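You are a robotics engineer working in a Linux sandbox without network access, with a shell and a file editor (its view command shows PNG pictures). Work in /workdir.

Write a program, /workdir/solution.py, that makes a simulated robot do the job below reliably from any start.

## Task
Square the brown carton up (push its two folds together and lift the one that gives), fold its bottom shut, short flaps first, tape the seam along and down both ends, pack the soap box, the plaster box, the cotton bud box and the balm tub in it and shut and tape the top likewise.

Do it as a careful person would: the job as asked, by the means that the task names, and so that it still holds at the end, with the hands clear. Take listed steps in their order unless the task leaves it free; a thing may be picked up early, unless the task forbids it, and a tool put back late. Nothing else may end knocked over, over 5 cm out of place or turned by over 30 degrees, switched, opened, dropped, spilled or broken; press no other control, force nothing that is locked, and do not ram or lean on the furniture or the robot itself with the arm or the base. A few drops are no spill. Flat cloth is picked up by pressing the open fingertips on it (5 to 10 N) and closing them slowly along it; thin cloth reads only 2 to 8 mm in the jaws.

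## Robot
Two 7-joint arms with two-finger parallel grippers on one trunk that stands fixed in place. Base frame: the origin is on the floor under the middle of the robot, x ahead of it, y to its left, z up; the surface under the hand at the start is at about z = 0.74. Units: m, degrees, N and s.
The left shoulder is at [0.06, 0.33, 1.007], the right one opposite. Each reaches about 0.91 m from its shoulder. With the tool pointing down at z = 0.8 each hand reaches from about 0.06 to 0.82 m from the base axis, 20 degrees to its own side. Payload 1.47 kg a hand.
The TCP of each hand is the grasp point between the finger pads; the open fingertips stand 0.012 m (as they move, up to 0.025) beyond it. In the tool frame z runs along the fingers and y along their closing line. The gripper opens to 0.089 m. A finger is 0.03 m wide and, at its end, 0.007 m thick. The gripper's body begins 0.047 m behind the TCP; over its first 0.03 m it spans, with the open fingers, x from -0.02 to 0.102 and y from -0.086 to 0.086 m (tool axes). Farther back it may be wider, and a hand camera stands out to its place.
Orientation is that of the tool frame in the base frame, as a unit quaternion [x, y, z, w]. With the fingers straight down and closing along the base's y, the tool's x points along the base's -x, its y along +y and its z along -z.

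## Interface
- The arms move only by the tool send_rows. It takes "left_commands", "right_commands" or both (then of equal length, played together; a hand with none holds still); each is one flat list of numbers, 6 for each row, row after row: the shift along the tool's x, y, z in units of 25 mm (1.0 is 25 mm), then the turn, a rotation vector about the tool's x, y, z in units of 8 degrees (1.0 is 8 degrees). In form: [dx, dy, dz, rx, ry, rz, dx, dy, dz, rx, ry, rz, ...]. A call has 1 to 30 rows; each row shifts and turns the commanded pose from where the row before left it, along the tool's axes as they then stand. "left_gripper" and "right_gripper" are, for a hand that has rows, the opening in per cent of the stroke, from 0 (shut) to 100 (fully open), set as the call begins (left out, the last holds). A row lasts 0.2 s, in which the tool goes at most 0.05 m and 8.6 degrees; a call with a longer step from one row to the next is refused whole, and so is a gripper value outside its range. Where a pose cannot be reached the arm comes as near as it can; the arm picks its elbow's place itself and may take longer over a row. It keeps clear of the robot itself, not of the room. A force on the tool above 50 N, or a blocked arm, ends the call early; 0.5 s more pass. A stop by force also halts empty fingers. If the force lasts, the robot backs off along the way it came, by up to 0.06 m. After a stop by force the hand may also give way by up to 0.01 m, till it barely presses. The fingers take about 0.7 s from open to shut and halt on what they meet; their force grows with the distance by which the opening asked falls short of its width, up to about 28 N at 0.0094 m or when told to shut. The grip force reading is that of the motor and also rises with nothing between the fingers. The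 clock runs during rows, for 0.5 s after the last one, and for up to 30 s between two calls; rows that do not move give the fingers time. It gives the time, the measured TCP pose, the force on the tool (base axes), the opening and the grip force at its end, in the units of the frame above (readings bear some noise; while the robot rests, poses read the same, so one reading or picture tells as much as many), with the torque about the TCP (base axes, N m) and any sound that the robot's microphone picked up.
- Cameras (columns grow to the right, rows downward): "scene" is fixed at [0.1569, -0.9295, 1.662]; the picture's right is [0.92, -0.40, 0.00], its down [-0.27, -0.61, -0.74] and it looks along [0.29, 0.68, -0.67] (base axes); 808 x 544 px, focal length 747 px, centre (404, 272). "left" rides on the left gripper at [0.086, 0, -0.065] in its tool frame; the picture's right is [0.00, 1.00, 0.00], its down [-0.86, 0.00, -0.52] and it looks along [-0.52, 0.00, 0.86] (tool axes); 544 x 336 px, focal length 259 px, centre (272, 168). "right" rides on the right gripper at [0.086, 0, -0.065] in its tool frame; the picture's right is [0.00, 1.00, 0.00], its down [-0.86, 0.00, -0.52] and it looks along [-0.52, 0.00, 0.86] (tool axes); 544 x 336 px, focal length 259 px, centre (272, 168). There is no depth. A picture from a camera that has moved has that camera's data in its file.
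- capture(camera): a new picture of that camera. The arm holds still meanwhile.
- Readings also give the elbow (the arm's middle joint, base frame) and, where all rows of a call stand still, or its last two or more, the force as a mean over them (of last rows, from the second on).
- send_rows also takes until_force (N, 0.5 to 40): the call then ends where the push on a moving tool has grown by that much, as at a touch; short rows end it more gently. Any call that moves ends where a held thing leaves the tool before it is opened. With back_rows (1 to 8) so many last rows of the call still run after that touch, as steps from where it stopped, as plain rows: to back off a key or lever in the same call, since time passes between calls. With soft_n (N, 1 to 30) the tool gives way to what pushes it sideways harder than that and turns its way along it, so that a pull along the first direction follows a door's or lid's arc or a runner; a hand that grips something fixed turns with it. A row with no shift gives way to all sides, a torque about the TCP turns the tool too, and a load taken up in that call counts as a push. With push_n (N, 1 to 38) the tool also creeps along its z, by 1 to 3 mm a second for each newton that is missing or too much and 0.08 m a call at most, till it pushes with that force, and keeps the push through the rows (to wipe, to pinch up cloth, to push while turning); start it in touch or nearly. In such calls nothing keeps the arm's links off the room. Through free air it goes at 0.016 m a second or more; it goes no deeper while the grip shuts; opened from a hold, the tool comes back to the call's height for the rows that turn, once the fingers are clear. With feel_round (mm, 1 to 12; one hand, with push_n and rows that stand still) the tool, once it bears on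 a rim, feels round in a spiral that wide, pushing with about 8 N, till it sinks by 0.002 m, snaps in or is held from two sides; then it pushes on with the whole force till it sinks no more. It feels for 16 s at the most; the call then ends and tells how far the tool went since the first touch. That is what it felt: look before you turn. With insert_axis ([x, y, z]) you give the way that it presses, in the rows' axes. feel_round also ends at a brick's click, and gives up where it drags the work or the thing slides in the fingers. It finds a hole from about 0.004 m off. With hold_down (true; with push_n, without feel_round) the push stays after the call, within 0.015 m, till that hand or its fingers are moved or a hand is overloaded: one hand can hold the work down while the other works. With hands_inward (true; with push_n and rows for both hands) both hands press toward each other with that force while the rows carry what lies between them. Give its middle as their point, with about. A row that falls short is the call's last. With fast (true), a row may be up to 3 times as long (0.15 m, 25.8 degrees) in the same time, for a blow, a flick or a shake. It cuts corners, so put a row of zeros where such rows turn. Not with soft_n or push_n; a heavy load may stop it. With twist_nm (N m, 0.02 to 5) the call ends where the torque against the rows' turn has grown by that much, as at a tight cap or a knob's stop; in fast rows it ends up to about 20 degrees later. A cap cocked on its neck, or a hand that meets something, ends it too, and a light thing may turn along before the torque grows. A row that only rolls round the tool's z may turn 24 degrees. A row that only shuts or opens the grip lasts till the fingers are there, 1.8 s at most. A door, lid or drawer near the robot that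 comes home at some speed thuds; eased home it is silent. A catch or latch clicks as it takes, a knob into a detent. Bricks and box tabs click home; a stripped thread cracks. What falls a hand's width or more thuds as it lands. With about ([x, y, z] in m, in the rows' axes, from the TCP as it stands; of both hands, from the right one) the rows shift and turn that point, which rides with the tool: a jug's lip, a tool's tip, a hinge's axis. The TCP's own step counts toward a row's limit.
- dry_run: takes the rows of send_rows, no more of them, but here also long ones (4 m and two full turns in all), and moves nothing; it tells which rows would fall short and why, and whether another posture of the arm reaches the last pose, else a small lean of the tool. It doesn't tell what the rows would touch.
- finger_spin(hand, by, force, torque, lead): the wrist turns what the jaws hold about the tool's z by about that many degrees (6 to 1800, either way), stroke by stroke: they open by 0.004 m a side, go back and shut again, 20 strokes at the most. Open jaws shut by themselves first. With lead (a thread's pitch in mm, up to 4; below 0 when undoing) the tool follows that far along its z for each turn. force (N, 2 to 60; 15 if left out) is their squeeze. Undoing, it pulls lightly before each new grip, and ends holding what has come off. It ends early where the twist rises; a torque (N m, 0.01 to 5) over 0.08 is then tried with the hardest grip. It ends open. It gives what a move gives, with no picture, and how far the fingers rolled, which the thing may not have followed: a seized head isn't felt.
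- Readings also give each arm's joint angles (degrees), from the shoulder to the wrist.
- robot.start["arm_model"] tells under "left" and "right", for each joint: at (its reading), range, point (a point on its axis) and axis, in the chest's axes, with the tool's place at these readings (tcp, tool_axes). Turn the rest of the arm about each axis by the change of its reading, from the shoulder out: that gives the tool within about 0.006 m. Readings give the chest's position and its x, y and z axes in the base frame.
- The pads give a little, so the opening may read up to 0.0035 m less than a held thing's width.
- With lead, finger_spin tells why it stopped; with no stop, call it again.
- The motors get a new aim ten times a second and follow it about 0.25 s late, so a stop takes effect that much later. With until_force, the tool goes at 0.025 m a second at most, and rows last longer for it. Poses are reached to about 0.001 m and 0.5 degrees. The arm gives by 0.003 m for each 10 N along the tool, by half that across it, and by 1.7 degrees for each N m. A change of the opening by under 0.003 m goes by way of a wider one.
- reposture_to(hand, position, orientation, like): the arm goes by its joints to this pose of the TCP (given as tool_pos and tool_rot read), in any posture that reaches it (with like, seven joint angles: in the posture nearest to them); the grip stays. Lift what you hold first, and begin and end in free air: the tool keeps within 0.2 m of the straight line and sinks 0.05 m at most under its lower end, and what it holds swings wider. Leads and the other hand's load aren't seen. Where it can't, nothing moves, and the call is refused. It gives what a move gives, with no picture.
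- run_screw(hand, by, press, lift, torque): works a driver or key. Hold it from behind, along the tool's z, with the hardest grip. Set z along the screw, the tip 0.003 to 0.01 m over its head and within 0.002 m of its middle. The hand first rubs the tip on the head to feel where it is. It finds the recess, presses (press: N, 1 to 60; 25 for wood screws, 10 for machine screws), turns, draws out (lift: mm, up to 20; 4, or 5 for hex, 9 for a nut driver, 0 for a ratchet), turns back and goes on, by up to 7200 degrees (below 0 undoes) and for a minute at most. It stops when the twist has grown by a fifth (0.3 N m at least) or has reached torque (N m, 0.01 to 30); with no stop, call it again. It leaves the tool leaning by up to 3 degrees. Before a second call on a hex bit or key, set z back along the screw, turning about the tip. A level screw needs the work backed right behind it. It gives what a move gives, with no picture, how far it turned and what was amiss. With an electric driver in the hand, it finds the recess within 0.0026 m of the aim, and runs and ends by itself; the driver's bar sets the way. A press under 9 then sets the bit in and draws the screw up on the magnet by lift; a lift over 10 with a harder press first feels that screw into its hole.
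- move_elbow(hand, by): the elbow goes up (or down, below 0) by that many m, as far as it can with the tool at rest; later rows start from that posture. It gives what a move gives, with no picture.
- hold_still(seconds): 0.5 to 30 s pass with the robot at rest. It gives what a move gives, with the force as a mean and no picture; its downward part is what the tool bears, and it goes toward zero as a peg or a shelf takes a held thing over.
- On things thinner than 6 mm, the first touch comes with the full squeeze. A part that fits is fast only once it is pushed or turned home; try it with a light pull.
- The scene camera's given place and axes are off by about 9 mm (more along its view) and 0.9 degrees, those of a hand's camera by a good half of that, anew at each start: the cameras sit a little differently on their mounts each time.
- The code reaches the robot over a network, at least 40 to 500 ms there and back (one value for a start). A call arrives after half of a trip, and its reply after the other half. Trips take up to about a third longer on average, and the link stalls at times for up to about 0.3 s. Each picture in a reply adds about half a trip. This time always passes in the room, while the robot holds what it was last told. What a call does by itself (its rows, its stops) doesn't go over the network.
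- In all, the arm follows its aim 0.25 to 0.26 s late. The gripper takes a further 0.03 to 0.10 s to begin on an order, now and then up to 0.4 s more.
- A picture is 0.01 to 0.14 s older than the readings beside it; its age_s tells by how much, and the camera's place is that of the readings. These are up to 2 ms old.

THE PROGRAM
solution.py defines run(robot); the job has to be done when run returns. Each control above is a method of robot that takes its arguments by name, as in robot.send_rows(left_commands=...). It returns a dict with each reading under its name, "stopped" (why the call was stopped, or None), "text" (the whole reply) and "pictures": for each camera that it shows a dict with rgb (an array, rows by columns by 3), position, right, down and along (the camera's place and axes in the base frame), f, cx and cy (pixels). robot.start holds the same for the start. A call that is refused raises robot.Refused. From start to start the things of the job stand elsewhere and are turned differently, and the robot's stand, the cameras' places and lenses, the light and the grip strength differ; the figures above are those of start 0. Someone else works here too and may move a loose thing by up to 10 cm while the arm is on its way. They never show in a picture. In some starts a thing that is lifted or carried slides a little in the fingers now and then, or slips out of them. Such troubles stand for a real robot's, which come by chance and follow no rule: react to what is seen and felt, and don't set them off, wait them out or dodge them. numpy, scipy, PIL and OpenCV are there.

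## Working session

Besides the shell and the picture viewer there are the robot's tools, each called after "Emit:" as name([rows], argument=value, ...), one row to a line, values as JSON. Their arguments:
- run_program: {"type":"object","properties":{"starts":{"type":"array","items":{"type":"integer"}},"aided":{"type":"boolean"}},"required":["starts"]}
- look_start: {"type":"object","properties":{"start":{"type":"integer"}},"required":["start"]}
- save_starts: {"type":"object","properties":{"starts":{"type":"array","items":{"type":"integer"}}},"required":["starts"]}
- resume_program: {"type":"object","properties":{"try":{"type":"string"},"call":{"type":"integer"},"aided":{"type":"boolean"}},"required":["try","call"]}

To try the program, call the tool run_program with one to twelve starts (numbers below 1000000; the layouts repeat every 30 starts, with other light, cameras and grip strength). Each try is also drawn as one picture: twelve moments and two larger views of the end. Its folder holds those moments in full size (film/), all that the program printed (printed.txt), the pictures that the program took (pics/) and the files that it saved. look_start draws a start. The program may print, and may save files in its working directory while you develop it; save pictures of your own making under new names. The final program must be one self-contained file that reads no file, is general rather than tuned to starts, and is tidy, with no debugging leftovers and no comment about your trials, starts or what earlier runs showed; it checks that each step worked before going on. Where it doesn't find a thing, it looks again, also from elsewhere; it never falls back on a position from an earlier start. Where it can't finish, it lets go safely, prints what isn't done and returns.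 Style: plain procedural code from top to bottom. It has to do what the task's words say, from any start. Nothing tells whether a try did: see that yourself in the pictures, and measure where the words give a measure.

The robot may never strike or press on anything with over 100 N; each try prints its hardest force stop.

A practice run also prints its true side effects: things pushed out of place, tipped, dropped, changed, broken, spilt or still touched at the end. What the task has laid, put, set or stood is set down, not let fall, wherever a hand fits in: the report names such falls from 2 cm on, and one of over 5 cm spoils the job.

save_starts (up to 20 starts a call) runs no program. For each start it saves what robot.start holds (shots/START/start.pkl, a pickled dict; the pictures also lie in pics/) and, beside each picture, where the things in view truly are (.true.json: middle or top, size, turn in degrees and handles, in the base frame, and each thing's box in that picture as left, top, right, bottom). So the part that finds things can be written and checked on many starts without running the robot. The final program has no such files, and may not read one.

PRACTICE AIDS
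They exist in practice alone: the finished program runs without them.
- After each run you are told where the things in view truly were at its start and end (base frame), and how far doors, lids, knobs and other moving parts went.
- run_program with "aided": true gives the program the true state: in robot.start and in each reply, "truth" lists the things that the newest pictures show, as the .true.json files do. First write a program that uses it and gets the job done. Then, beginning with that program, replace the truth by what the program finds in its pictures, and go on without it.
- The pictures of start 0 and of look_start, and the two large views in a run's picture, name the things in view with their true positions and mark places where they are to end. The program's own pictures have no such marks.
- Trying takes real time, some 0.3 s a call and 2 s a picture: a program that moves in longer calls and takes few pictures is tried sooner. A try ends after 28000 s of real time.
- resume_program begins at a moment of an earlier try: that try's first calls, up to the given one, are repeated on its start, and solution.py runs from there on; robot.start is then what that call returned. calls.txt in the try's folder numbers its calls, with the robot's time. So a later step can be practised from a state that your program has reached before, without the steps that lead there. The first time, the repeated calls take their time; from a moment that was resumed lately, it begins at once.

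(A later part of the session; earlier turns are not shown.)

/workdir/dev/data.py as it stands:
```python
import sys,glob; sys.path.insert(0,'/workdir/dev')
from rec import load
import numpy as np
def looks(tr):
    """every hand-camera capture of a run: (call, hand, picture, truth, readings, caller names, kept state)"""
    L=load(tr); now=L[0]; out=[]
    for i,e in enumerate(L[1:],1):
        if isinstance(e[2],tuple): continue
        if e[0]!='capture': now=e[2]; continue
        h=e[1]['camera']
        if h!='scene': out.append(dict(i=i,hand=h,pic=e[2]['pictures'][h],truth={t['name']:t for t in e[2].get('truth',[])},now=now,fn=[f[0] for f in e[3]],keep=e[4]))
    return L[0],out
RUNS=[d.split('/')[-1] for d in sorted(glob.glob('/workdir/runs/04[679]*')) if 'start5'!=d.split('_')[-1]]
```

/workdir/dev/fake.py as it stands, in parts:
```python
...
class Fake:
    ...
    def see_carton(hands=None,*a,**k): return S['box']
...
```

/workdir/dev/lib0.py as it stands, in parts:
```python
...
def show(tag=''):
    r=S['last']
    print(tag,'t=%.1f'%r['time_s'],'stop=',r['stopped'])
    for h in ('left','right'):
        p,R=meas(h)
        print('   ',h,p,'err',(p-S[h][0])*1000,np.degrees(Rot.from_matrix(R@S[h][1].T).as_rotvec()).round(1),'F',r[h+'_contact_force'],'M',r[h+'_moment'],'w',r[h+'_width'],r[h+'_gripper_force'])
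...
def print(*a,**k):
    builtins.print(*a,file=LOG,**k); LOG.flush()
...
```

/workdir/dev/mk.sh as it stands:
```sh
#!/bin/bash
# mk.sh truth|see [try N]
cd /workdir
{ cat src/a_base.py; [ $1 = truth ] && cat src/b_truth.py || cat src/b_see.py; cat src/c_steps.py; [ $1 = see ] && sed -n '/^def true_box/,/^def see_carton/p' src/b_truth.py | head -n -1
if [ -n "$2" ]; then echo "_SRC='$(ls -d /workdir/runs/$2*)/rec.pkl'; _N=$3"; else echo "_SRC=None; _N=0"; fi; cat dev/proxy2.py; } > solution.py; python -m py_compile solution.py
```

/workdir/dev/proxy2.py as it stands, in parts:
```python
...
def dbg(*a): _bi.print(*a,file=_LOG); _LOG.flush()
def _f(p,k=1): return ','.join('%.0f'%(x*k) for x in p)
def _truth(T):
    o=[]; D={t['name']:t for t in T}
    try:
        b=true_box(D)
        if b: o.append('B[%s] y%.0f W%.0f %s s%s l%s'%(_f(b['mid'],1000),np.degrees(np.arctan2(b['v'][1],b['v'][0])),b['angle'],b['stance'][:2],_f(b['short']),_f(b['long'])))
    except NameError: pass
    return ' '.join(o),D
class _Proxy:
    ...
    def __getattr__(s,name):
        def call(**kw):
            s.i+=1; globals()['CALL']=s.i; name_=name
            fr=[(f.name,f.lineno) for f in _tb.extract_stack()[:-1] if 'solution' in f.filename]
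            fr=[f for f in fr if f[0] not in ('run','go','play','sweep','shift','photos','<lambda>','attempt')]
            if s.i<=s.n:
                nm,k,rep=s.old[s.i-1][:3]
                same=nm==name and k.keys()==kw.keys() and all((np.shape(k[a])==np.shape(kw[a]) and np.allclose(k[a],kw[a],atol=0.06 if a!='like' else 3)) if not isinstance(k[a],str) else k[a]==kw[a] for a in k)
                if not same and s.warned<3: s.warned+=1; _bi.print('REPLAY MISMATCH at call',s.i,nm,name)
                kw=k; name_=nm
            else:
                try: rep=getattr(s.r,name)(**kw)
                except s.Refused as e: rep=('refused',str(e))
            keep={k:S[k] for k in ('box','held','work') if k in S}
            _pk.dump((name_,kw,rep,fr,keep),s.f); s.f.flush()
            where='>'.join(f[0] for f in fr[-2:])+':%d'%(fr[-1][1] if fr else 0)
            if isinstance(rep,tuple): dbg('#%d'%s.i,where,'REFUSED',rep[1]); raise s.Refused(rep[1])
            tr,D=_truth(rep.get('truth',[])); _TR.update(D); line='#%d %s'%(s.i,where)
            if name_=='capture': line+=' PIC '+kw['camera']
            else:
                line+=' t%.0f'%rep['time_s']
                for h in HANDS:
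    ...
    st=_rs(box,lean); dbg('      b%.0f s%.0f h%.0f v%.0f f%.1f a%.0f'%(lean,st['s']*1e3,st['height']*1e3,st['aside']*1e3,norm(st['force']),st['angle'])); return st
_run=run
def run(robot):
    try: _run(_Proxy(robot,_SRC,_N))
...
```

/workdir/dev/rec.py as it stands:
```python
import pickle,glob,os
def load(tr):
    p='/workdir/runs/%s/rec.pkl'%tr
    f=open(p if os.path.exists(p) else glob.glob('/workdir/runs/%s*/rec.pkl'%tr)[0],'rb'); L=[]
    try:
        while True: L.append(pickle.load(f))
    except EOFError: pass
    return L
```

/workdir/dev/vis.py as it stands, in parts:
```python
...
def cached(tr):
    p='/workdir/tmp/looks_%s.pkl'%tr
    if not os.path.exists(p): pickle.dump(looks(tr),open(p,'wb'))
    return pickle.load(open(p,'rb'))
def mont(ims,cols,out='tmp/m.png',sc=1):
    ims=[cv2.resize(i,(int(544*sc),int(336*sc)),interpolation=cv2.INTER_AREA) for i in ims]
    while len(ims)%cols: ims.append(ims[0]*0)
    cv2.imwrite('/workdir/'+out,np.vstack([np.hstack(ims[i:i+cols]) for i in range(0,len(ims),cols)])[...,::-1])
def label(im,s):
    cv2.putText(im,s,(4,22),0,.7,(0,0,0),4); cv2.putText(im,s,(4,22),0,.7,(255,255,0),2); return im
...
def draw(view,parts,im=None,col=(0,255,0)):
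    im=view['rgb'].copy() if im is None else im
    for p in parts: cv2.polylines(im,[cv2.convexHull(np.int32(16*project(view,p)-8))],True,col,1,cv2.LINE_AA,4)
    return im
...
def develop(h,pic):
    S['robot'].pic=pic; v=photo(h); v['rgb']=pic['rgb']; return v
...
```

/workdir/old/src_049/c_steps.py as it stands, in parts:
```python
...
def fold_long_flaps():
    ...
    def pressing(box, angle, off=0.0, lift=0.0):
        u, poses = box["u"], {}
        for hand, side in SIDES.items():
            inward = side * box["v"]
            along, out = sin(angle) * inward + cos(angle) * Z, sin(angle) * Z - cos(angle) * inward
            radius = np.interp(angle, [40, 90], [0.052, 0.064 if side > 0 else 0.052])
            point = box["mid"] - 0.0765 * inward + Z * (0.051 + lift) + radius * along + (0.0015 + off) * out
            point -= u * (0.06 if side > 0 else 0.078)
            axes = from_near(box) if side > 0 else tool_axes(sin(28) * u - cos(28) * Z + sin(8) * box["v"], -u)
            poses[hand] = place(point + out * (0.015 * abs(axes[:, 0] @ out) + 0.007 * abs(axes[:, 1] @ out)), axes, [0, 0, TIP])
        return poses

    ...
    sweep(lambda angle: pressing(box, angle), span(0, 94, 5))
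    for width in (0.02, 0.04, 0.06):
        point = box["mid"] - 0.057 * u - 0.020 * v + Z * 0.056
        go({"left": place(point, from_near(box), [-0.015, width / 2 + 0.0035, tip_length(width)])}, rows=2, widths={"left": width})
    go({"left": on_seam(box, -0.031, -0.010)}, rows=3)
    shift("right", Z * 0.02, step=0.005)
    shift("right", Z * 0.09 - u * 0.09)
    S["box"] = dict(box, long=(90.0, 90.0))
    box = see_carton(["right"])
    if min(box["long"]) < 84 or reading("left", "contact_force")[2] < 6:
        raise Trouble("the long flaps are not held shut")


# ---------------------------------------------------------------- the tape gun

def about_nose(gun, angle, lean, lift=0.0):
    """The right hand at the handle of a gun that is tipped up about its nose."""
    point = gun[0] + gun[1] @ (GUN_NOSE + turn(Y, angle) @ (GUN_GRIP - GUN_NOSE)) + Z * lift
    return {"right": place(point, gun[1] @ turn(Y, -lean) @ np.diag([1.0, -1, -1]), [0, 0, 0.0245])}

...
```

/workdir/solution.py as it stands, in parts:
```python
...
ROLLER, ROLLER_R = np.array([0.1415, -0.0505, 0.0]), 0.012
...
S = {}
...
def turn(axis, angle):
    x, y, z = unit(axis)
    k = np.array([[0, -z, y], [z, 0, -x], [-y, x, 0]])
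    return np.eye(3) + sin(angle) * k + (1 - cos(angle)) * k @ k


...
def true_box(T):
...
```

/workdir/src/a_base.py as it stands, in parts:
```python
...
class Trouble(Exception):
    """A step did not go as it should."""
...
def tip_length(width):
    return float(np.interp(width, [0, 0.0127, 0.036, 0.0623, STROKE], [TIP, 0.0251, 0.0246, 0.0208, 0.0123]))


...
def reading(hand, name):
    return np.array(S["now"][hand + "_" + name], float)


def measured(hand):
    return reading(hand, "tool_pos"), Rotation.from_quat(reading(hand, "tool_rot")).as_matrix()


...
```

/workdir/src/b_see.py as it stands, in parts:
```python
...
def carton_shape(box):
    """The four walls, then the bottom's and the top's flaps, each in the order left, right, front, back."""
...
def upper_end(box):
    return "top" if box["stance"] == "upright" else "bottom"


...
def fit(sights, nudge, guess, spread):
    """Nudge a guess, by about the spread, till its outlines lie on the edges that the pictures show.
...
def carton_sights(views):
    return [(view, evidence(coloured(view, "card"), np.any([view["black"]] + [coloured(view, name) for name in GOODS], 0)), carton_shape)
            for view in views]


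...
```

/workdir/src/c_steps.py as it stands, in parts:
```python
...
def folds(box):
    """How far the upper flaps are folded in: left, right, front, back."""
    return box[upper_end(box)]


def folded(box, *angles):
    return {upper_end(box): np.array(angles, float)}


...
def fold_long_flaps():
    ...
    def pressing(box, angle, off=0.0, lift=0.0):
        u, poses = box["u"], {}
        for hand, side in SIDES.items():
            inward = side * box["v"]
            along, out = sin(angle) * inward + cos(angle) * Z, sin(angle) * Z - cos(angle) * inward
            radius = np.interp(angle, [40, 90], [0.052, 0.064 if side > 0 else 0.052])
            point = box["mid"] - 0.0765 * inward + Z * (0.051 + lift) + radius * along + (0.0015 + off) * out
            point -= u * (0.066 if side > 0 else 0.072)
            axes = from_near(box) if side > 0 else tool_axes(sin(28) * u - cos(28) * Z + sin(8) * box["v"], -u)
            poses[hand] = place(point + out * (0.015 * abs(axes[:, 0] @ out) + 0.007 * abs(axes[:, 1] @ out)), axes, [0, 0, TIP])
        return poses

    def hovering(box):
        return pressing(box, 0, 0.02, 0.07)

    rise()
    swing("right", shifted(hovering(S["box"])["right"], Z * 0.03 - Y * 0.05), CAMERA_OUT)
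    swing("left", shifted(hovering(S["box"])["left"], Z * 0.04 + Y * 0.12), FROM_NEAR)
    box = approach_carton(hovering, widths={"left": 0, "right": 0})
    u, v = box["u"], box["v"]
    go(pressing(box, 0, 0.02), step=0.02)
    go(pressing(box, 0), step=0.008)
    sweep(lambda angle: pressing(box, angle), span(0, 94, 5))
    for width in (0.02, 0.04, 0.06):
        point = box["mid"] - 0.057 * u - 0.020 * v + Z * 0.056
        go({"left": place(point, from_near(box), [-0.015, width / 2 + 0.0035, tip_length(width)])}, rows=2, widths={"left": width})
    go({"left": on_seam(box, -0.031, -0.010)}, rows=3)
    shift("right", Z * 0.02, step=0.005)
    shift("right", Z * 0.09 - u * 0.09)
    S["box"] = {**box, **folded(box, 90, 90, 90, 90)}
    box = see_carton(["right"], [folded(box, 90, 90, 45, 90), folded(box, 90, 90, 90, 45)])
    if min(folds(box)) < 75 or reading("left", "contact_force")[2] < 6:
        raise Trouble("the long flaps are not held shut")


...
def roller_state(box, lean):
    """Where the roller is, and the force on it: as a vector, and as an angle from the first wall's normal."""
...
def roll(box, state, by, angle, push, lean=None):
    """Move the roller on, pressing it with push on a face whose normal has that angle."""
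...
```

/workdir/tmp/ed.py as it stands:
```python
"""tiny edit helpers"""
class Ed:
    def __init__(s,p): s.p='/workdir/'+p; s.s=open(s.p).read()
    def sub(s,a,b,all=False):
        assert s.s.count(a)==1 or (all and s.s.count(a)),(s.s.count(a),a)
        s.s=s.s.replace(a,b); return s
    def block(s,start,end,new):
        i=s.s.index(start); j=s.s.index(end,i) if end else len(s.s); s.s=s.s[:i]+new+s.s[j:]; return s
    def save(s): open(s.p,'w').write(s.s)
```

```bash
cd /workdir; python - <<'E'
import sys; sys.path.insert(0,'dev')
from rec import load
import numpy as np
for tr in ('049_start31','049_start56','049_start57'):
    L=load(tr); q=np.array([e[2]['left_joint angles'] for e in L[1:] if e[0]=='send_rows' and any(f[0]=='pack' for f in e[3])])
    print(tr,q.min(0),q.max(0))
E
sed -n 465,478p src/c_steps.py; grep -n "def between" -A12 dev/kin.py; grep -n "def hand_sph" -A22 dev/kin.py
```

```text
049_start31 [   4.   -26.8  -12.1   87.6  -33.9   26.  -115.4] [ 43.3  42.   26.9 148.4  57.5  74.3 169. ]
049_start56 [   1.9  -56.5  -19.5   88.2  -42.2   24.7 -115.7] [ 45.2  45.5  39.1 172.8  57.7  79.7 174.3]
049_start57 [-1.000e-01 -4.300e+01 -2.360e+01  8.870e+01 -3.470e+01  2.480e+01
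 -1.151e+02] [ 47.5  42.4  27.4 161.   57.4  73.7 169. ]
    go({"left": (S["left"][0] * [1, 1, 0] + [-0.04, 0, 0.98], S["left"][1])}, step=0.03)
    twist = np.degrees(np.arctan2(S["left"][1][1, 0], S["left"][1][0, 0]))
    go({"left": (np.array([S["work"][0], S["box"]["mid"][1] + 0.2, 1.0]), tool_axes(-Z, turn(Z, (twist - 90 * end) / 2) @ X))}, step=0.03, spin=6)
    box = approach_carton(lambda b: {**inside(b, 0.028, 0, 0.215), "right": over_ends(b)["right"]})
    if not (go(inside(box, 0.028, 0, 0.062), step=0.008, until_force=6)):
        raise Trouble("the hand met the carton")
    go(inside(box, 0.047, 0.028 * side, 0.055, 16 * side), step=0.008, spin=3)
    go(inside(box, 0.047, 0.028 * side, 0.010, 16 * side), step=0.004, until_force=3)
    del S["holding"]["left"]
    grip("left", width + 0.007)
    go(inside(box, 0.047, 0.028 * side, 0.055, 16 * side), step=0.008)
    go(inside(box, 0.040, -0.012 * (side > 0), 0.060), step=0.008, spin=3, widths={"left": 0})
    if side > 0:
        go(inside(box, 0.045, -0.014, 0.012), step=0.008, until_force=4)
154:def between(qL,qR,wL,wR):
155-    a=np.vstack(body('left',qL,wL)); b=np.vstack(body('right',qR,wR))
156-    return (np.linalg.norm(a[:,None,:3]-b[None,:,:3],axis=2)-a[:,None,3]-b[None,:,3]).min()
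157-def margin(Q): Q=A(Q); return np.minimum(Q-LIM[:,0],LIM[:,1]-Q).min(0)
158-def branches(h,pose):
159-    out=[]
160-    for q5,q6 in ((0,70),(80,70),(-80,70),(-80,-60),(0,-50)):
161-        for q7 in (-120,0,120):
162-            q,e=ik(h,pose,[15,20,0,120,q5,q6,q7],40)
163-            if e>1e-3 or any(np.abs(q-o)[4:].max()<70 for o in out): continue
164-            q,e=ikup(h,pose,q)
165-            if e>1e-3 or any(np.abs(q-o)[3:].max()<20 for o in out) or abs(q[2])>100: continue
166-            out.append(q)
140:def hand_sph(pose,w):
141-    t=tipz(w); L=[]
142-    for s in (-1,1):
143-        L+=[(x,s*(w/2+.003),z,.006) for x in (-.01,.01) for z in (t-.005,t-.025)]+[(0,s*(w/2+.015),t-.06,.014),(0,s*(.04+w*.38),-.047-w*.2,.012),(0,s*.028,-.07,.026),(0,s*.022,-.105,.033)]
144-    L+=[(0,0,-.15,.043),(-.042,0,-.106,.022),(.095,0,-.086,.023),(.055,0,-.115,.015)]
145-    L=A(L); return np.c_[L[:,:3]@pose[1].T+pose[0],L[:,3]]
146-def body(h,q,w):
147-    S=arm_spheres(h,q); return S,hand_sph(fk(h,q),w)
148-def clear(h,q,w,obs):
149-    S,H=body(h,q,w); B=np.vstack([S[5:],H]); out={}
150-    for n,(c,R,half) in obs.items(): out[n]=(box_dist(B[:,:3],c,R,half)-B[:,3]).min()
151-    far=np.vstack([S[19:],H]); near=S[:8]
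152-    out['self']=(np.linalg.norm(far[:,None,:3]-near[None,:,:3],axis=2)-far[:,None,3]-near[None,:,3]).min()
153-    return out
154-def between(qL,qR,wL,wR):
155-    a=np.vstack(body('left',qL,wL)); b=np.vstack(body('right',qR,wR))
156-    return (np.linalg.norm(a[:,None,:3]-b[None,:,:3],axis=2)-a[:,None,3]-b[None,:,3]).min()
157-def margin(Q): Q=A(Q); return np.minimum(Q-LIM[:,0],LIM[:,1]-Q).min(0)
158-def branches(h,pose):
159-    out=[]
160-    for q5,q6 in ((0,70),(80,70),(-80,70),(-80,-60),(0,-50)):
161-        for q7 in (-120,0,120):
162-            q,e=ik(h,pose,[15,20,0,120,q5,q6,q7],40)
```

```bash
cd /workdir; python - <<'E'
import sys; sys.path.insert(0,'/workdir/tmp')
from ed import Ed
e=Ed('dev/proxy2.py')
e.sub("keep={k:S[k] for k in ('box','held','work') if k in S}","keep={k:S[k] for k in ('box','held','work','mount','home') if k in S}")
e.sub("        b=true_box(D)\n","        b=_better(true_box(D),D)\n")
e.sub("def _truth(T):","""_NAMES=['%s wall'%n for n in ('left','right','front','back')]+['%s %s flap'%(n,e) for e in ('bottom','top') for n in ('left','right','front','back')]
def _better(b,T):
    if not b: return b
    for e in ('bottom','top'): b[e]=[T.get('brown carton %s %s flap'%(n,e),{}).get('now',0) for n in ('left','right','front','back')]
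    idx=[];P=[]
    for k,n in enumerate(_NAMES):
        t=T.get('brown carton'+('' if n=='front wall' else ' '+n))
        if t: idx.append(k); P.append(t['centre'])
    if len(idx)<3: return b
    def mk(p): u=turn(Z,p[3])@Y; return dict(b,mid=p[:3],u=u,v=np.cross(u,Z))
    p=np.array([*b['mid'],-np.degrees(np.arctan2(b['u'][0],b['u'][1]))]); f=lambda p:(np.array([x.mean(0) for x in carton_shape(mk(p))])[idx]-P).ravel()
    r=f(p); J=np.column_stack([f(p+d)-r for d in np.eye(4)*1e-3])*1e3
    return mk(p-np.linalg.lstsq(J,r,rcond=None)[0])
def _truth(T):""")
e.sub("_run=run\n","""def _box(b): return 'B[%s] y%.0f W%.0f %s f%s'%(_f(b['mid'],1000),np.degrees(np.arctan2(b['v'][1],b['v'][0])),b['angle'],b['stance'][:2],_f(b[upper_end(b)]))
def _pose(g): return '[%s] y%.0f up%s'%(_f(g[0],1000),np.degrees(np.arctan2(g[1][1,0],g[1][0,0])),_f(g[1][2],10))
def _wrap(name,show):
    f=globals()[name]
    def g(*a,**k):
        r=f(*a,**k); dbg('   =%s'%name[:6],show(r,*a) if r is not None or name=='see_held_gun' else None,'q%s'%S.get('q')); return r
    globals()[name]=g
_wrap('carton_in',lambda r,*a:_box(r)); _wrap('gun_in',lambda r,*a:_pose(r)); _wrap('good_in',lambda r,*a:_pose(r))
_wrap('calibrate',lambda r,*a:_box(r)+' '+' '.join(_f(m[:3],1000)+'/'+_f(m[3:],10) for m in S['mount'].values()))
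_wrap('see_held_gun',lambda r:'roller %s tau %.0f grip %s'%(_f(S['held'][0]+S['held'][1]@ROLLER,1000),np.degrees(np.arctan2(S['held'][1][2,0],S['held'][1][0,0])),_f(S['held'][1].T@([0,0,.0245]-S['held'][0]),1000)))
_run=run
""")
e.sub("'photos','<lambda>'","'photo','g','<listcomp>','<lambda>'")
e.sub("' f%.1f a%.0f'","' f%.1f a%.0f'") if False else None
e.save()
E
bash dev/mk.sh see; wc -l solution.py
```

```text
1175 solution.py
```

Emit:
run_program(starts=[61,82], aided=true)

```text
start 61: the program ran to its end; ended at 236 s after 92 calls; force stops 0; side effects: carton back bottom is still touched; carton front bottom is still touched; picture: runs/050_start61/film.png
truly, at the start (base frame, m): brown carton middle [0.371, -0.055, 0.742], turned -90.0 degrees; soap box middle [0.554, 0.271, 0.761], turned 85.0 degrees; brown carton inside top [0.326, -0.055, 0.818], turned -90.0 degrees; plaster box middle [0.563, 0.361, 0.759], turned 85.0 degrees; cotton bud box middle [0.433, 0.283, 0.763], turned 85.0 degrees; balm tub middle [0.441, 0.373, 0.762], turned 85.0 degrees; brown carton left top flap middle [0.456, -0.02, 0.748], turned to 0.0 degrees (shut 90.0, open 0.0); brown carton front top flap middle [0.46, -0.055, 0.742], turned to 0.0 degrees (shut 90.0, open 0.0); brown carton left wall middle [0.371, -0.02, 0.748], turned to 2.0 degrees (shut 90.0, open 0.0); brown carton back top flap middle [0.46, -0.205, 0.751], turned to 0.0 degrees (shut 90.0, open 0.0); brown carton back wall middle [0.371, -0.205, 0.751], turned to 178.0 degrees (shut 90.0, open 0.0); leaflet middle [0.705, -0.127, 0.873], turned -95.0 degrees; brown carton left bottom flap middle [0.286, -0.02, 0.748], turned to 0.0 degrees (shut 90.0, open 0.0); brown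 carton right top flap middle [0.456, -0.24, 0.744], turned to -0.0 degrees (shut 90.0, open 0.0); brown carton front bottom flap middle [0.282, -0.055, 0.742], turned to 0.0 degrees (shut 90.0, open 0.0); brown carton right wall middle [0.371, -0.24, 0.744], turned to 2.0 degrees (shut 90.0, open 0.0)
truly, at the end (base frame, m): brown carton middle [0.329, -0.125, 0.866], turned -96.0 degrees; soap box middle [0.554, 0.271, 0.761], turned 85.0 degrees; brown carton inside top [0.406, -0.133, 0.911], turned -96.0 degrees; plaster box middle [0.563, 0.361, 0.759], turned 85.0 degrees; brown carton back bottom flap middle [0.443, -0.144, 0.917], turned to 90.3 degrees (shut 90.0, open 0.0); brown carton right bottom flap middle [0.399, -0.21, 0.913], turned to 90.0 degrees (shut 90.0, open 0.0); brown carton front bottom flap middle [0.367, -0.129, 0.917], turned to 90.3 degrees (shut 90.0, open 0.0); brown carton left bottom flap middle [0.412, -0.063, 0.913], turned to 90.0 degrees (shut 90.0, open 0.0); brown carton back wall middle [0.481, -0.148, 0.866], turned to 92.6 degrees (shut 90.0, open 0.0); brown carton right wall middle [0.393, -0.248, 0.866], turned to 87.4 degrees (shut 90.0, open 0.0); brown carton left wall middle [0.418, -0.025, 0.866], turned to 87.4 degrees (shut 90.0, open 0.0); brown carton back top flap middle [0.479, -0.148, 0.778], turned to 3.9 degrees (shut 90.0, open 0.0); brown carton right top flap middle [0.393, -0.247, 0.781], turned to 0.0 degrees (shut 90.0, open 0.0); brown carton front top flap middle [0.328, -0.124, 0.778], turned to -2.6 degrees (shut 90.0, open 0.0); leaflet middle [0.705, -0.127, 0.873], turned -95.0 degrees; red tape gun middle [0.508, -0.458, 0.769], turned -13.0 degrees
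truly, parts that move: brown carton left top flap turns from 90 (shut) to 0 (open) degrees: 0 at the start, 0 to 0 on the way, -0 at the end; brown carton front top flap turns from 90 (shut) to 0 (open) degrees: 0 at the start, -2.6 to 0.5 on the way, -2.6 at the end; brown carton left wall turns from 90 (shut) to 0 (open) degrees: 2 at the start, 2 to 135 on the way, 87.4 at the end; brown carton back top flap turns from 90 (shut) to 0 (open) degrees: 0 at the start, 0 to 3.9 on the way, 3.9 at the end; brown carton back wall turns from 90 (shut) to 0 (open) degrees: 178 at the start, 45 to 178 on the way, 92.6 at the end; brown carton left bottom flap turns from 90 (shut) to 0 (open) degrees: 0 at the start, 0 to 141.7 on the way, 90 at the end; brown carton right top flap turns from 90 (shut) to 0 (open) degrees: -0 at the start, -0 to -0 on the way, 0 at the end; brown carton front bottom flap turns from 90 (shut) to 0 (open) degrees: 0 at the start, 0 to 90.3 on the way, 90.3 at the end
Traceback (most recent call last):
  File "solution.py", line 1173, in run
    try: _run(_Proxy(robot,_SRC,_N))
         ~~~~^^^^^^^^^^^^^^^^^^^^^^^
  File "solution.py", line 1062, in run
    shut_and_tape()
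    ~~~~~~~~~~~~~^^
  File "solution.py", line 1046, in shut_and_tape
    fold_long_flaps()
    ~~~~~~~~~~~~~~~^^
  File "solution.py", line 784, in fold_long_flaps
    raise Trouble("the long flaps are not held shut")
<run_path>.Trouble: the long flaps are not held shut

calls 92

start 82: the program ran to its end; ended at 216 s after 95 calls; force stops 0; side effects: carton back bottom is still touched; carton front bottom is still touched; picture: runs/050_start82/film.png
truly, at the start (base frame, m): brown carton middle [0.571, 0.045, 0.742], turned -90.0 degrees; soap box middle [0.524, 0.355, 0.761], turned -90.0 degrees; brown carton inside top [0.526, 0.045, 0.818], turned -90.0 degrees; plaster box middle [0.524, 0.265, 0.759], turned -90.0 degrees; cotton bud box middle [0.646, 0.355, 0.763], turned -90.0 degrees; balm tub middle [0.646, 0.265, 0.762], turned -90.0 degrees; brown carton back bottom flap middle [0.482, -0.105, 0.751], turned to 0.0 degrees (shut 90.0, open 0.0); brown carton right bottom flap middle [0.486, -0.14, 0.744], turned to -0.0 degrees (shut 90.0, open 0.0); brown carton back wall middle [0.571, -0.105, 0.751], turned to 178.0 degrees (shut 90.0, open 0.0); brown carton front bottom flap middle [0.482, 0.045, 0.742], turned to 0.0 degrees (shut 90.0, open 0.0); brown carton right wall middle [0.571, -0.14, 0.744], turned to 2.0 degrees (shut 90.0, open 0.0); brown carton left bottom flap middle [0.486, 0.08, 0.748], turned to 0.0 degrees (shut 90.0, open 0.0); brown carton left wall middle [0.571, 0.08, 0.748], turned to 2.0 degrees (shut 90.0, open 0.0); brown carton back top flap middle [0.66, -0.105, 0.751], turned to 0.0 degrees (shut 90.0, open 0.0); brown carton right top flap middle [0.656, -0.14, 0.744], turned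 to -0.0 degrees (shut 90.0, open 0.0); goods board middle [0.586, 0.31, 0.744], turned -90.0 degrees
truly, at the end (base frame, m): brown carton middle [0.411, -0.093, 0.866], turned -96.0 degrees; soap box middle [0.524, 0.355, 0.761], turned -90.0 degrees; brown carton inside top [0.487, -0.102, 0.911], turned -96.0 degrees; plaster box middle [0.524, 0.265, 0.759], turned -90.0 degrees; cotton bud box middle [0.646, 0.355, 0.763], turned -90.0 degrees; balm tub middle [0.646, 0.265, 0.762], turned -90.0 degrees; brown carton right bottom flap middle [0.481, -0.178, 0.913], turned to 90.0 degrees (shut 90.0, open 0.0); brown carton back bottom flap middle [0.525, -0.112, 0.917], turned to 90.3 degrees (shut 90.0, open 0.0); brown carton front bottom flap middle [0.449, -0.097, 0.917], turned to 90.3 degrees (shut 90.0, open 0.0); brown carton left bottom flap middle [0.493, -0.031, 0.913], turned to 90.0 degrees (shut 90.0, open 0.0); brown carton back wall middle [0.563, -0.116, 0.866], turned to 92.5 degrees (shut 90.0, open 0.0); brown carton right wall middle [0.475, -0.216, 0.866], turned to 87.5 degrees (shut 90.0, open 0.0); brown carton left wall middle [0.499, 0.007, 0.866], turned to 87.5 degrees (shut 90.0, open 0.0); brown carton right top flap middle [0.475, -0.216, 0.781], turned to 0.0 degrees (shut 90.0, open 0.0); brown carton back top flap middle [0.56, -0.116, 0.778], turned to 4.8 degrees (shut 90.0, open 0.0); brown carton front top flap middle [0.409, -0.093, 0.778], turned to -2.6 degrees (shut 90.0, open 0.0)
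truly, parts that move: brown carton back bottom flap turns from 90 (shut) to 0 (open) degrees: 0 at the start, 0 to 90.3 on the way, 90.3 at the end; brown carton right bottom flap turns from 90 (shut) to 0 (open) degrees: -0 at the start, -0 to 142.7 on the way, 90 at the end; brown carton back wall turns from 90 (shut) to 0 (open) degrees: 178 at the start, 45 to 178 on the way, 92.5 at the end; brown carton front bottom flap turns from 90 (shut) to 0 (open) degrees: 0 at the start, 0 to 90.3 on the way, 90.3 at the end; brown carton right wall turns from 90 (shut) to 0 (open) degrees: 2 at the start, 2 to 135 on the way, 87.5 at the end; brown carton left bottom flap turns from 90 (shut) to 0 (open) degrees: 0 at the start, 0 to 142.4 on the way, 90 at the end; brown carton left wall turns from 90 (shut) to 0 (open) degrees: 2 at the start, 2 to 135 on the way, 87.5 at the end; brown carton back top flap turns from 90 (shut) to 0 (open) degrees: 0 at the start, 0 to 4.8 on the way, 4.8 at the end
Traceback (most recent call last):
  File "solution.py", line 1173, in run
    try: _run(_Proxy(robot,_SRC,_N))
         ~~~~^^^^^^^^^^^^^^^^^^^^^^^
  File "solution.py", line 1062, in run
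    shut_and_tape()
    ~~~~~~~~~~~~~^^
  File "solution.py", line 1046, in shut_and_tape
    fold_long_flaps()
    ~~~~~~~~~~~~~~~^^
  File "solution.py", line 784, in fold_long_flaps
    raise Trouble("the long flaps are not held shut")
<run_path>.Trouble: the long flaps are not held shut

calls 95
```

```bash
cd /workdir; cat > dev/lg.sh <<'E'
#!/bin/bash
# lg.sh try from to [width] [grep]: compact log
awk -v a=$2 -v b=$3 '/^#/{n=substr($1,2)+0} n>=a&&n<=b' /workdir/runs/$1/log.txt | sed -e 's/tape_seam>roll:[0-9]* //; s/shut_and_tape>//; s/approach_carton>see_carton:[0-9]* //; s/ s90,90 l90,90//; s/ snan,nan lnan,nan//; s/-0,/0,/g; s/,-0\]/,0]/g' | awk '/^#/{printf "\n%s",$0;next}{gsub(/^ +/," ");printf "%s",$0}' | grep -E "${5:-.}" | cut -c1-${4:-200}; echo
E
bash dev/lg.sh 050_start61 0 100 330 ' =' | sed -E 's/ (soa|pla|bud|bal|tap)\[[^]]*\] y[-0-9]* t[0-9]*//g'; bash dev/lg.sh 050_start61 80 100; bash dev/lg.sh 050_start82 0 100 330 ' ='| sed -E 's/ (soa|pla|bud|bal|tap)\[[^]]*\] y[-0-9]* t[0-9]*//g'
```

```text
#10 survey>look_down:578 PIC left =carton B[370,-131,747] y0 W2 ly f0,0,6,-8 q103
#13 survey:590 PIC right =calibr B[371,-130,747] y0 W2 ly f0,0,3,-4 -2,-6,2/4,-1,-3 1,-1,10/-3,3,2 q506
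#18 PIC right =carton B[373,-130,747] y-0 W2 ly f-2,-1,2,-2 q202
#41 PIC right =carton B[373,-97,819] y-1 W93 ly f0,-1,3,-5 q167
#47 PIC right =carton B[373,-97,819] y-1 W93 ly f1,-1,4,-6 q153
#56 PIC right =carton B[405,-136,866] y1 W87 bo f1,-1,-1,-1 q161
#68 PIC right =carton B[406,-136,866] y1 W86 bo f0,-1,-2,-2 q156
#77 PIC right =carton B[406,-137,866] y-0 W88 bo f86,85,-2,-2 q153
#82 PIC right =carton B[407,-136,866] y-0 W88 bo f86,86,0,-4 q135
#92 fold_long_flaps>see_carton:482 PIC right =carton B[404,-140,866] y-6 W88 bo f90,90,90,45 q98 in run shut_and_tape() ~~~~~~~~~~~~~^^ File "solution.py", line 1046, in shut_and_tape fold_long_flaps() ~~~~~~~~~~~~~~~^^ File "solution.py", line 784, in fold_long_flaps raise Trouble("the long flaps are not held shut")<run_path>.T

#80 fold_long_flaps>approach_carton:566 t216 L[279,-194,1055] F[-1,0,0] w0 R[510,-220,1061] F[0,0,0] w0
#81 PIC left
#82 PIC right =carton B[407,-136,866] y-0 W88 bo f86,86,0,-4 q135
#83 fold_long_flaps:772 t220 L[280,-192,986] F[-1,0,-1] w0 R[509,-220,989] F[0,0,0] w0
#84 fold_long_flaps:773 t222 L[300,-193,986] F[-1,0,-1] w0 R[489,-219,990] F[1,0,0] w0 B[403,-136,866] y-1 W88 bo s86,86 l3,4
#85 fold_long_flaps:774 t226 L[378,-194,947] F[-2,0,4] w0 R[428,-219,948] F[2,1,7] w0 B[400,-139,866] y-6 W89 bo s90,90 l90,87
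#86 fold_long_flaps:777 t228 L[386,-177,953] F[-2,-1,2] w20 R[428,-219,948] F[0,0,6] w0 B[401,-136,866] y-6 W87 bo s90,90 l85,89
#87 fold_long_flaps:777 t229 L[390,-169,952] F[-1,-1,3] w41 R[427,-219,948] F[0,1,7] w0 B[400,-136,866] y-6 W88 bo s90,90 l85,89
#88 fold_long_flaps:777 t230 L[397,-162,951] F[-1,-1,3] w60 R[427,-219,947] F[1,0,6] w0 B[400,-136,866] y-6 W87 bo s90,90 l84,89
#89 fold_long_flaps:778 t232 L[402,-164,943] F[-3,4,12] w61 R[427,-219,947] F[2,0,5] w0 B[404,-136,866] y-7 W87 bo
#90 fold_long_flaps:779 t234 L[404,-164,943] F[-2,3,12] w61 R[426,-219,963] F[-1,0,0] w0 B[405,-136,866] y-6 W87 bo
#91 fold_long_flaps:780 t235 L[404,-164,943] F[0,3,12] w61 R[425,-312,1053] F[-1,0,0] w0
#92 fold_long_flaps>see_carton:482 PIC right =carton B[404,-140,866] y-6 W88 bo f90,90,90,45 q98 in run shut_and_tape() ~~~~~~~~~~~~~^^ File "solution.py", line 1046, in shut_and_tape fold_long_flaps(

#9 survey>look_down:578 PIC left =carton B[571,-39,747] y0 W2 ly f-1,0,0,-0 q186
#12 survey:590 PIC right =calibr B[572,-29,747] y-0 W2 ly f-1,0,1,-2 3,-4,0/2,2,3 -5,-2,1/-1,-5,-0 q580
#19 PIC right =carton B[572,-30,747] y0 W2 ly f-1,0,1,-1 q141
#44 PIC right =carton B[571,-13,819] y0 W93 ly f0,1,1,-4 q208
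#50 PIC right =carton B[570,-13,819] y0 W93 ly f0,1,0,-4 q210
#59 PIC right =carton B[485,-110,866] y0 W90 bo f0,1,0,-1 q191
#71 PIC right =carton B[484,-109,866] y-0 W90 bo f0,1,-1,-1 q218
#80 PIC right =carton B[485,-109,866] y-0 W89 bo f87,87,-1,-1 q195
#85 PIC right =carton B[488,-108,866] y-0 W90 bo f87,88,-1,1 q114
#95 fold_long_flaps>see_carton:482 PIC right =carton B[486,-106,866] y-6 W88 bo f90,90,90,45 q96 in run shut_and_tape() ~~~~~~~~~~~~~^^ File "solution.py", line 1046, in shut_and_tape fold_long_flaps() ~~~~~~~~~~~~~~~^^ File "solution.py", line 784, in fold_long_flaps raise Trouble("the long flaps are not held shut")<run_path>.T
```

```bash
cd /workdir; cat > dev/shot.py <<'E'
"""helpers: views of a recorded run, with the run's own mounts"""
exec(open('/workdir/dev/vis.py').read())
def views(tr):
    st,L=looks(tr); S['white']={}
    for l in L: l['v']=develop(l['hand'],l['pic'])
    S['mount']=L[-1]['keep'].get('mount',S['mount'])
    return {l['i']:l for l in L}
if __name__=='__main__' and sys.argv[0].endswith('shot.py'):
    ims=[]
    for a in sys.argv[2:]:
        tr,ids=a.split(':'); V=views(tr)
        for i in (V if ids=='all' else eval('['+ids+']')):
            i=sorted(V)[i] if i<0 else i
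            if i not in V: continue
            p=V[i]['v']['rgb'].astype(float); ims.append(label(np.clip(p*225/np.percentile(p,90),0,255).astype(np.uint8),'%s %d %s'%(tr.split('start')[-1],i,V[i]['hand'][0])))
    c=int(sys.argv[1]); mont(ims,c,'tmp/m.png',min(1,2.6/c))
E
cat > tmp/w2.py <<'E'
exec(open('/workdir/dev/shot.py').read())
ims=[]
for tr,i in (('050_start61',92),('050_start82',95)):
    V=views(tr); l=V[i]; v=l['v']; b=l['keep']['box']
    for f in ((90,90,90,90),(90,90,90,45),(90,90,45,90)):
        r,m=fit(carton_sights([v]),nudge_box,{**b,'bottom':np.array(f,float)},[0.02, 0.02, 10, 5, 4, 4, 4, 4])
        ims.append(label(draw(v,carton_shape(r)),'%s %.0f'%(r['bottom'].round(),m)))
mont(ims,3,'tmp/m.png',.8)
E
python tmp/w2.py
```

```text
(no output)
```

View /workdir/tmp/m.png

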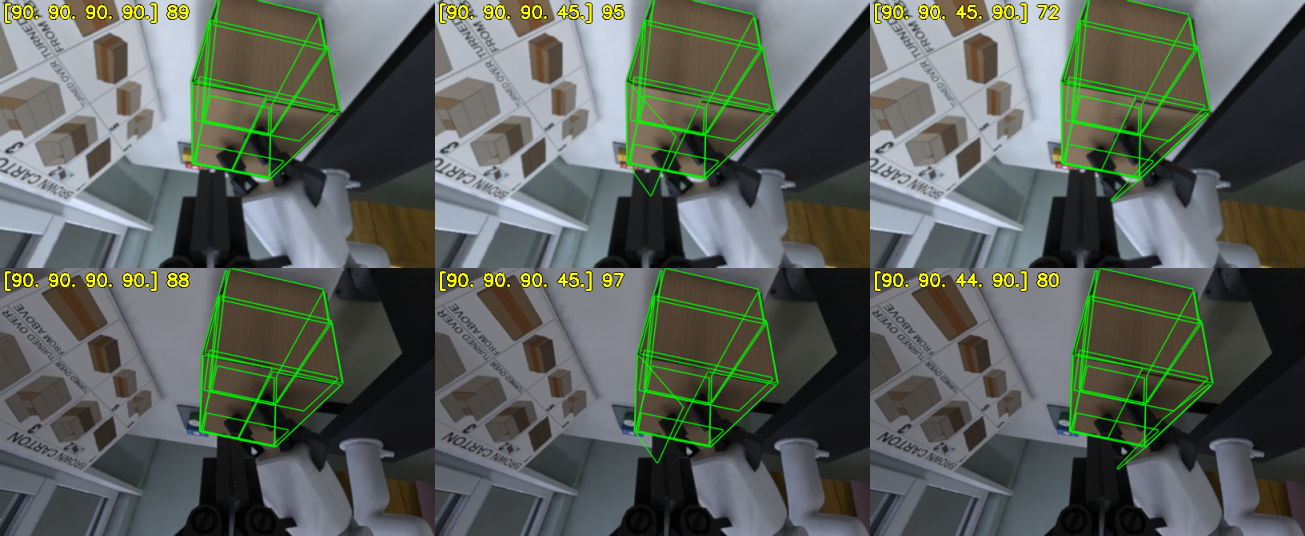

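```bash
cd /workdir; python - <<'E'
import sys,glob; sys.path.insert(0,'dev')
from rec import load
import numpy as np
from scipy.spatial.transform import Rotation as R
for d in sorted(glob.glob('runs/049*'))[:8]+sorted(glob.glob('runs/050*')):
    L=load(d[5:]); o=[]
    for a,b in zip(L[1:],L[2:]):
        if b[0]=='capture' and a[0]=='send_rows' and 'fold_long_flaps' in [f[0] for f in b[3]] and 'approach_carton' not in [f[0] for f in b[3]]:
            r=a[2]; A=R.from_quat(r['left_tool_rot']).as_matrix(); F=np.array(r['left_contact_force']); M=np.array(r['left_moment'])
            tip=A@[-.015,0,.021]; M2=M-np.cross(tip,F); o.append((F.round(1), (np.cross(np.eye(3)[2],M2)@A[:,1]/F[2]*1000).round(0)))
    print(d,o)
E
```

```text
runs/049_start31 [(array([-1. ,  2.2, 12.2]), np.float64(-6.0)), (array([-5. ,  4.4, 15.7]), np.float64(-6.0))]
runs/049_start32 [(array([-1.4,  3.2, 12.3]), np.float64(-8.0)), (array([-5.1,  4.3, 15.2]), np.float64(-8.0))]
runs/049_start33 [(array([-1.3,  3.7, 11.8]), np.float64(-3.0)), (array([-5.3,  3.7, 14.7]), np.float64(-1.0))]
runs/049_start34 [(array([-1.6,  3.5, 11.5]), np.float64(-0.0))]
runs/049_start39 [(array([-1.3,  3. , 11.7]), np.float64(-2.0))]
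runs/049_start40 [(array([-1.6,  3.4, 12.8]), np.float64(-14.0)), (array([-4.5,  4.8, 15.3]), np.float64(-10.0))]
runs/049_start50 [(array([-1.5,  3.8, 11.8]), np.float64(-6.0)), (array([-5.1,  3. , 13. ]), np.float64(-6.0))]
runs/049_start52 [(array([-1. ,  1.9, 12. ]), np.float64(-7.0))]
runs/050_start61 [(array([-0.4,  3.3, 11.8]), np.float64(-12.0))]
runs/050_start82 [(array([-2.1,  3.6, 11.1]), np.float64(-8.0))]
```

```bash
cd /workdir; python - <<'E'
import sys; sys.path.insert(0,'/workdir/tmp')
from ed import Ed
e=Ed('src/c_steps.py')
e.sub('''    box = see_carton(["right"], [folded(box, 90, 90, 45, 90), folded(box, 90, 90, 90, 45)])
    if min(folds(box)) < 75 or reading("left", "contact_force")[2] < 6:
        raise Trouble("the long flaps are not held shut")
''','''    see_carton(["right"])
    check_hold()


def check_hold():
    """The left hand has to press on the flaps, and with both fingertips."""
    axes, force = measured("left")[1], reading("left", "contact_force")
    moment = reading("left", "moment") - np.cross(axes @ [-0.015, 0, tip_length(0.06)], force)
    if force[2] < 6 or abs(np.cross(Z, moment) @ axes[:, 1]) > 0.025 * force[2]:
        raise Trouble("the long flaps are not held shut")
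''')
e.sub("(0.066 if side > 0 else 0.072)","(0.06 if side > 0 else 0.078)")
e.sub('''    u, v = box["u"], box["v"]
    state = roll(box, roller_state(box, 86), -u * 0.025, 0, 1)''','''    u, v = box["u"], box["v"]
    check_hold()
    state = roll(box, roller_state(box, 86), -u * 0.025, 0, 1)''')
e.save()
E
bash dev/mk.sh see
```

```text
(no output)
```

Emit:
run_program(starts=[61,82], aided=true)

```text
start 61: the program ran to its end; ended at 1038 s after 464 calls; force stops 0; side effects: none; picture: runs/051_start61/film.png
truly, at the start (base frame, m): brown carton middle [0.371, -0.055, 0.742], turned -90.0 degrees; soap box middle [0.554, 0.271, 0.761], turned 85.0 degrees; brown carton inside top [0.326, -0.055, 0.818], turned -90.0 degrees; plaster box middle [0.563, 0.361, 0.759], turned 85.0 degrees; cotton bud box middle [0.433, 0.283, 0.763], turned 85.0 degrees; balm tub middle [0.441, 0.373, 0.762], turned 85.0 degrees; brown carton left top flap middle [0.456, -0.02, 0.748], turned to 0.0 degrees (shut 90.0, open 0.0); brown carton front top flap middle [0.46, -0.055, 0.742], turned to 0.0 degrees (shut 90.0, open 0.0); brown carton left wall middle [0.371, -0.02, 0.748], turned to 2.0 degrees (shut 90.0, open 0.0); brown carton back top flap middle [0.46, -0.205, 0.751], turned to 0.0 degrees (shut 90.0, open 0.0); brown carton back wall middle [0.371, -0.205, 0.751], turned to 178.0 degrees (shut 90.0, open 0.0); leaflet middle [0.705, -0.127, 0.873], turned -95.0 degrees; brown carton left bottom flap middle [0.286, -0.02, 0.748], turned to 0.0 degrees (shut 90.0, open 0.0); brown carton right top flap middle [0.456, -0.24, 0.744], turned to -0.0 degrees (shut 90.0, open 0.0); brown carton front bottom flap middle [0.282, -0.055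, 0.742], turned to 0.0 degrees (shut 90.0, open 0.0); brown carton right wall middle [0.371, -0.24, 0.744], turned to 2.0 degrees (shut 90.0, open 0.0)
truly, at the end (base frame, m): brown carton middle [0.483, -0.094, 0.792], turned -96.0 degrees; brown carton left top flap middle [0.414, -0.014, 0.839], turned to 90.0 degrees (shut 90.0, open 0.0); brown carton right top flap middle [0.399, -0.16, 0.839], turned to 90.0 degrees (shut 90.0, open 0.0); brown carton left wall middle [0.418, 0.024, 0.792], turned to 89.6 degrees (shut 90.0, open 0.0); brown carton right wall middle [0.395, -0.198, 0.792], turned to 89.6 degrees (shut 90.0, open 0.0); brown carton back top flap middle [0.368, -0.084, 0.843], turned to 90.3 degrees (shut 90.0, open 0.0); brown carton front top flap middle [0.445, -0.091, 0.843], turned to 90.3 degrees (shut 90.0, open 0.0); brown carton back wall middle [0.33, -0.08, 0.792], turned to 90.4 degrees (shut 90.0, open 0.0); goods board middle [0.497, 0.322, 0.744], turned 85.0 degrees; red tape gun middle [0.532, -0.466, 0.769], turned -14.0 degrees; leaflet middle [0.705, -0.127, 0.873], turned -95.0 degrees
truly, parts that move: brown carton left top flap turns from 90 (shut) to 0 (open) degrees: 0 at the start, 0 to 137.7 on the way, 90 at the end; brown carton front top flap turns from 90 (shut) to 0 (open) degrees: 0 at the start, -2.2 to 90.3 on the way, 90.3 at the end; brown carton left wall turns from 90 (shut) to 0 (open) degrees: 2 at the start, 2 to 135 on the way, 89.6 at the end; brown carton back top flap turns from 90 (shut) to 0 (open) degrees: 0 at the start, -3.7 to 90.3 on the way, 90.3 at the end; brown carton back wall turns from 90 (shut) to 0 (open) degrees: 178 at the start, 45 to 178 on the way, 90.4 at the end;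 brown carton left bottom flap turns from 90 (shut) to 0 (open) degrees: 0 at the start, 0 to 141.9 on the way, 89.7 at the end; brown carton right top flap turns from 90 (shut) to 0 (open) degrees: -0 at the start, -0 to 137.6 on the way, 90 at the end; brown carton front bottom flap turns from 90 (shut) to 0 (open) degrees: 0 at the start, 0 to 90.3 on the way, 90 at the end
calls 464

start 82: the program ran to its end; ended at 470 s after 234 calls; force stops 0; side effects: soap box is still touched; picture: runs/051_start82/film.png
truly, at the start (base frame, m): brown carton middle [0.571, 0.045, 0.742], turned -90.0 degrees; soap box middle [0.524, 0.355, 0.761], turned -90.0 degrees; brown carton inside top [0.526, 0.045, 0.818], turned -90.0 degrees; plaster box middle [0.524, 0.265, 0.759], turned -90.0 degrees; cotton bud box middle [0.646, 0.355, 0.763], turned -90.0 degrees; balm tub middle [0.646, 0.265, 0.762], turned -90.0 degrees; brown carton back bottom flap middle [0.482, -0.105, 0.751], turned to 0.0 degrees (shut 90.0, open 0.0); brown carton right bottom flap middle [0.486, -0.14, 0.744], turned to -0.0 degrees (shut 90.0, open 0.0); brown carton back wall middle [0.571, -0.105, 0.751], turned to 178.0 degrees (shut 90.0, open 0.0); brown carton front bottom flap middle [0.482, 0.045, 0.742], turned to 0.0 degrees (shut 90.0, open 0.0); brown carton right wall middle [0.571, -0.14, 0.744], turned to 2.0 degrees (shut 90.0, open 0.0); brown carton left bottom flap middle [0.486, 0.08, 0.748], turned to 0.0 degrees (shut 90.0, open 0.0); brown carton left wall middle [0.571, 0.08, 0.748], turned to 2.0 degrees (shut 90.0, open 0.0); brown carton back top flap middle [0.66, -0.105, 0.751], turned to 0.0 degrees (shut 90.0, open 0.0); brown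 carton right top flap middle [0.656, -0.14, 0.744], turned to -0.0 degrees (shut 90.0, open 0.0); goods board middle [0.586, 0.31, 0.744], turned -90.0 degrees
truly, at the end (base frame, m): brown carton middle [0.561, -0.085, 0.792], turned -91.0 degrees; soap box middle [0.518, 0.326, 0.761], turned -90.0 degrees; brown carton inside top [0.484, -0.084, 0.748], turned -91.0 degrees; plaster box middle [0.524, 0.265, 0.759], turned -90.0 degrees; cotton bud box middle [0.646, 0.355, 0.763], turned -90.0 degrees; balm tub middle [0.646, 0.265, 0.762], turned -90.0 degrees; goods board middle [0.586, 0.31, 0.744], turned -90.0 degrees; brown carton right top flap middle [0.482, -0.197, 0.877], turned to 0.0 degrees (shut 90.0, open 0.0); brown carton right wall middle [0.482, -0.197, 0.792], turned to 88.8 degrees (shut 90.0, open 0.0); brown carton front top flap middle [0.561, -0.085, 0.881], turned to 0.3 degrees (shut 90.0, open 0.0); brown carton back top flap middle [0.408, -0.085, 0.881], turned to 1.4 degrees (shut 90.0, open 0.0); brown carton back wall middle [0.407, -0.085, 0.792], turned to 91.2 degrees (shut 90.0, open 0.0); red tape gun middle [0.707, -0.354, 0.769], turned 6.0 degrees; brown carton back bottom flap middle [0.446, -0.086, 0.742], turned to 90.2 degrees (shut 90.0, open 0.0); brown carton front bottom flap middle [0.523, -0.084, 0.742], turned to 90.3 degrees (shut 90.0, open 0.0); brown carton left wall middle [0.486, 0.027, 0.792], turned to 88.8 degrees (shut 90.0, open 0.0)
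truly, parts that move: brown carton back bottom flap turns from 90 (shut) to 0 (open) degrees: 0 at the start, 0 to 90.3 on the way, 90.2 at the end; brown carton right bottom flap turns from 90 (shut) to 0 (open) degrees: -0 at the start, -0 to 142.8 on the way, 89.9 at the end; brown carton back wall turns from 90 (shut) to 0 (open) degrees: 178 at the start, 45 to 178 on the way, 91.2 at the end; brown carton front bottom flap turns from 90 (shut) to 0 (open) degrees: 0 at the start, 0 to 90.3 on the way, 90.3 at the end; brown carton right wall turns from 90 (shut) to 0 (open) degrees: 2 at the start, 2 to 135 on the way, 88.8 at the end; brown carton left bottom flap turns from 90 (shut) to 0 (open) degrees: 0 at the start, 0 to 142 on the way, 89.9 at the end; brown carton left wall turns from 90 (shut) to 0 (open) degrees: 2 at the start, 2 to 135 on the way, 88.8 at the end; brown carton back top flap turns from 90 (shut) to 0 (open) degrees: 0 at the start, 0 to 3.4 on the way, 1.4 at the end
Traceback (most recent call last):
  File "solution.py", line 1181, in run
    try: _run(_Proxy(robot,_SRC,_N))
         ~~~~^^^^^^^^^^^^^^^^^^^^^^^
  File "solution.py", line 1074, in run
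    pack(name, end, side)
    ~~~~^^^^^^^^^^^^^^^^^
  File "solution.py", line 1027, in pack
    take_good(name)
    ~~~~~~~~~^^^^^^
  File "solution.py", line 1010, in take_good
    raise Trouble("the fingers met the " + name)
<run_path>.Trouble: the fingers met the soap box

calls 234
```

```bash
cd /workdir; bash dev/lg.sh 051_start82 222 240 300; python dev/shot.py 3 051_start82:-2,-1
```

```text
#222 quarter_turn>approach_carton:566 t455 L[484,141,972] F[0,1,-1] w60 R[486,-310,970] F[-1,-1,0] w60 B[484,-85,792] y-1 W89 up s0,0 l0,1
#223 PIC left
#224 PIC right =carton B[483,-86,792] y-1 W88 up f0,0,-1,1 q146
#225 look_down>rise:274 t458 L[483,142,1000] F[0,0,1] w60
#226 look_down>swing:262 t460 L[545,208,1005] F[0,1,-1] w60 q12,1,-8,113,29,66,-56
#227 look_down>swing:262 t462 L[626,284,1057] F[0,0,0] w60 q15,7,-10,98,0,62,4 B[484,-85,792] y-1 W89 up snan,0 l0,1
#228 look_down>grip:249 t463 L[626,284,1057] F[0,0,0] w89
#229 find_good>look_down:578 PIC left =good_i [523,360,761] y89 up0,0,10 q36
#230 pack>take_good:1001 t466 L[524,361,896] F[0,0,0] w74
#231 pack>take_good:1002 t467 L[523,359,846] F[1,0,0] w74
#232 pack>take_good:1003 PIC left =good_i [525,357,763] y90 up0,0,10 q82
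#233 pack>take_good:1008 t468 L[525,357,816] F[0,0,0] w74 soa[521,343,761] y-91 t0
#234 pack>take_good:1009 t470 L[526,357,793] F[0,1,2] w74 soa[518,326,761] y-90 t0 STOP row 6 (left hand): the force on the tool changed by as muchpy", line 1074, in run pack(name, end, side) ~~~~^^^^^^^^^^^^^^^^^ File "solution.py", line 1027, in pack take_good(name) ~~~~~~~~~^^^^^^ File "solution.
```

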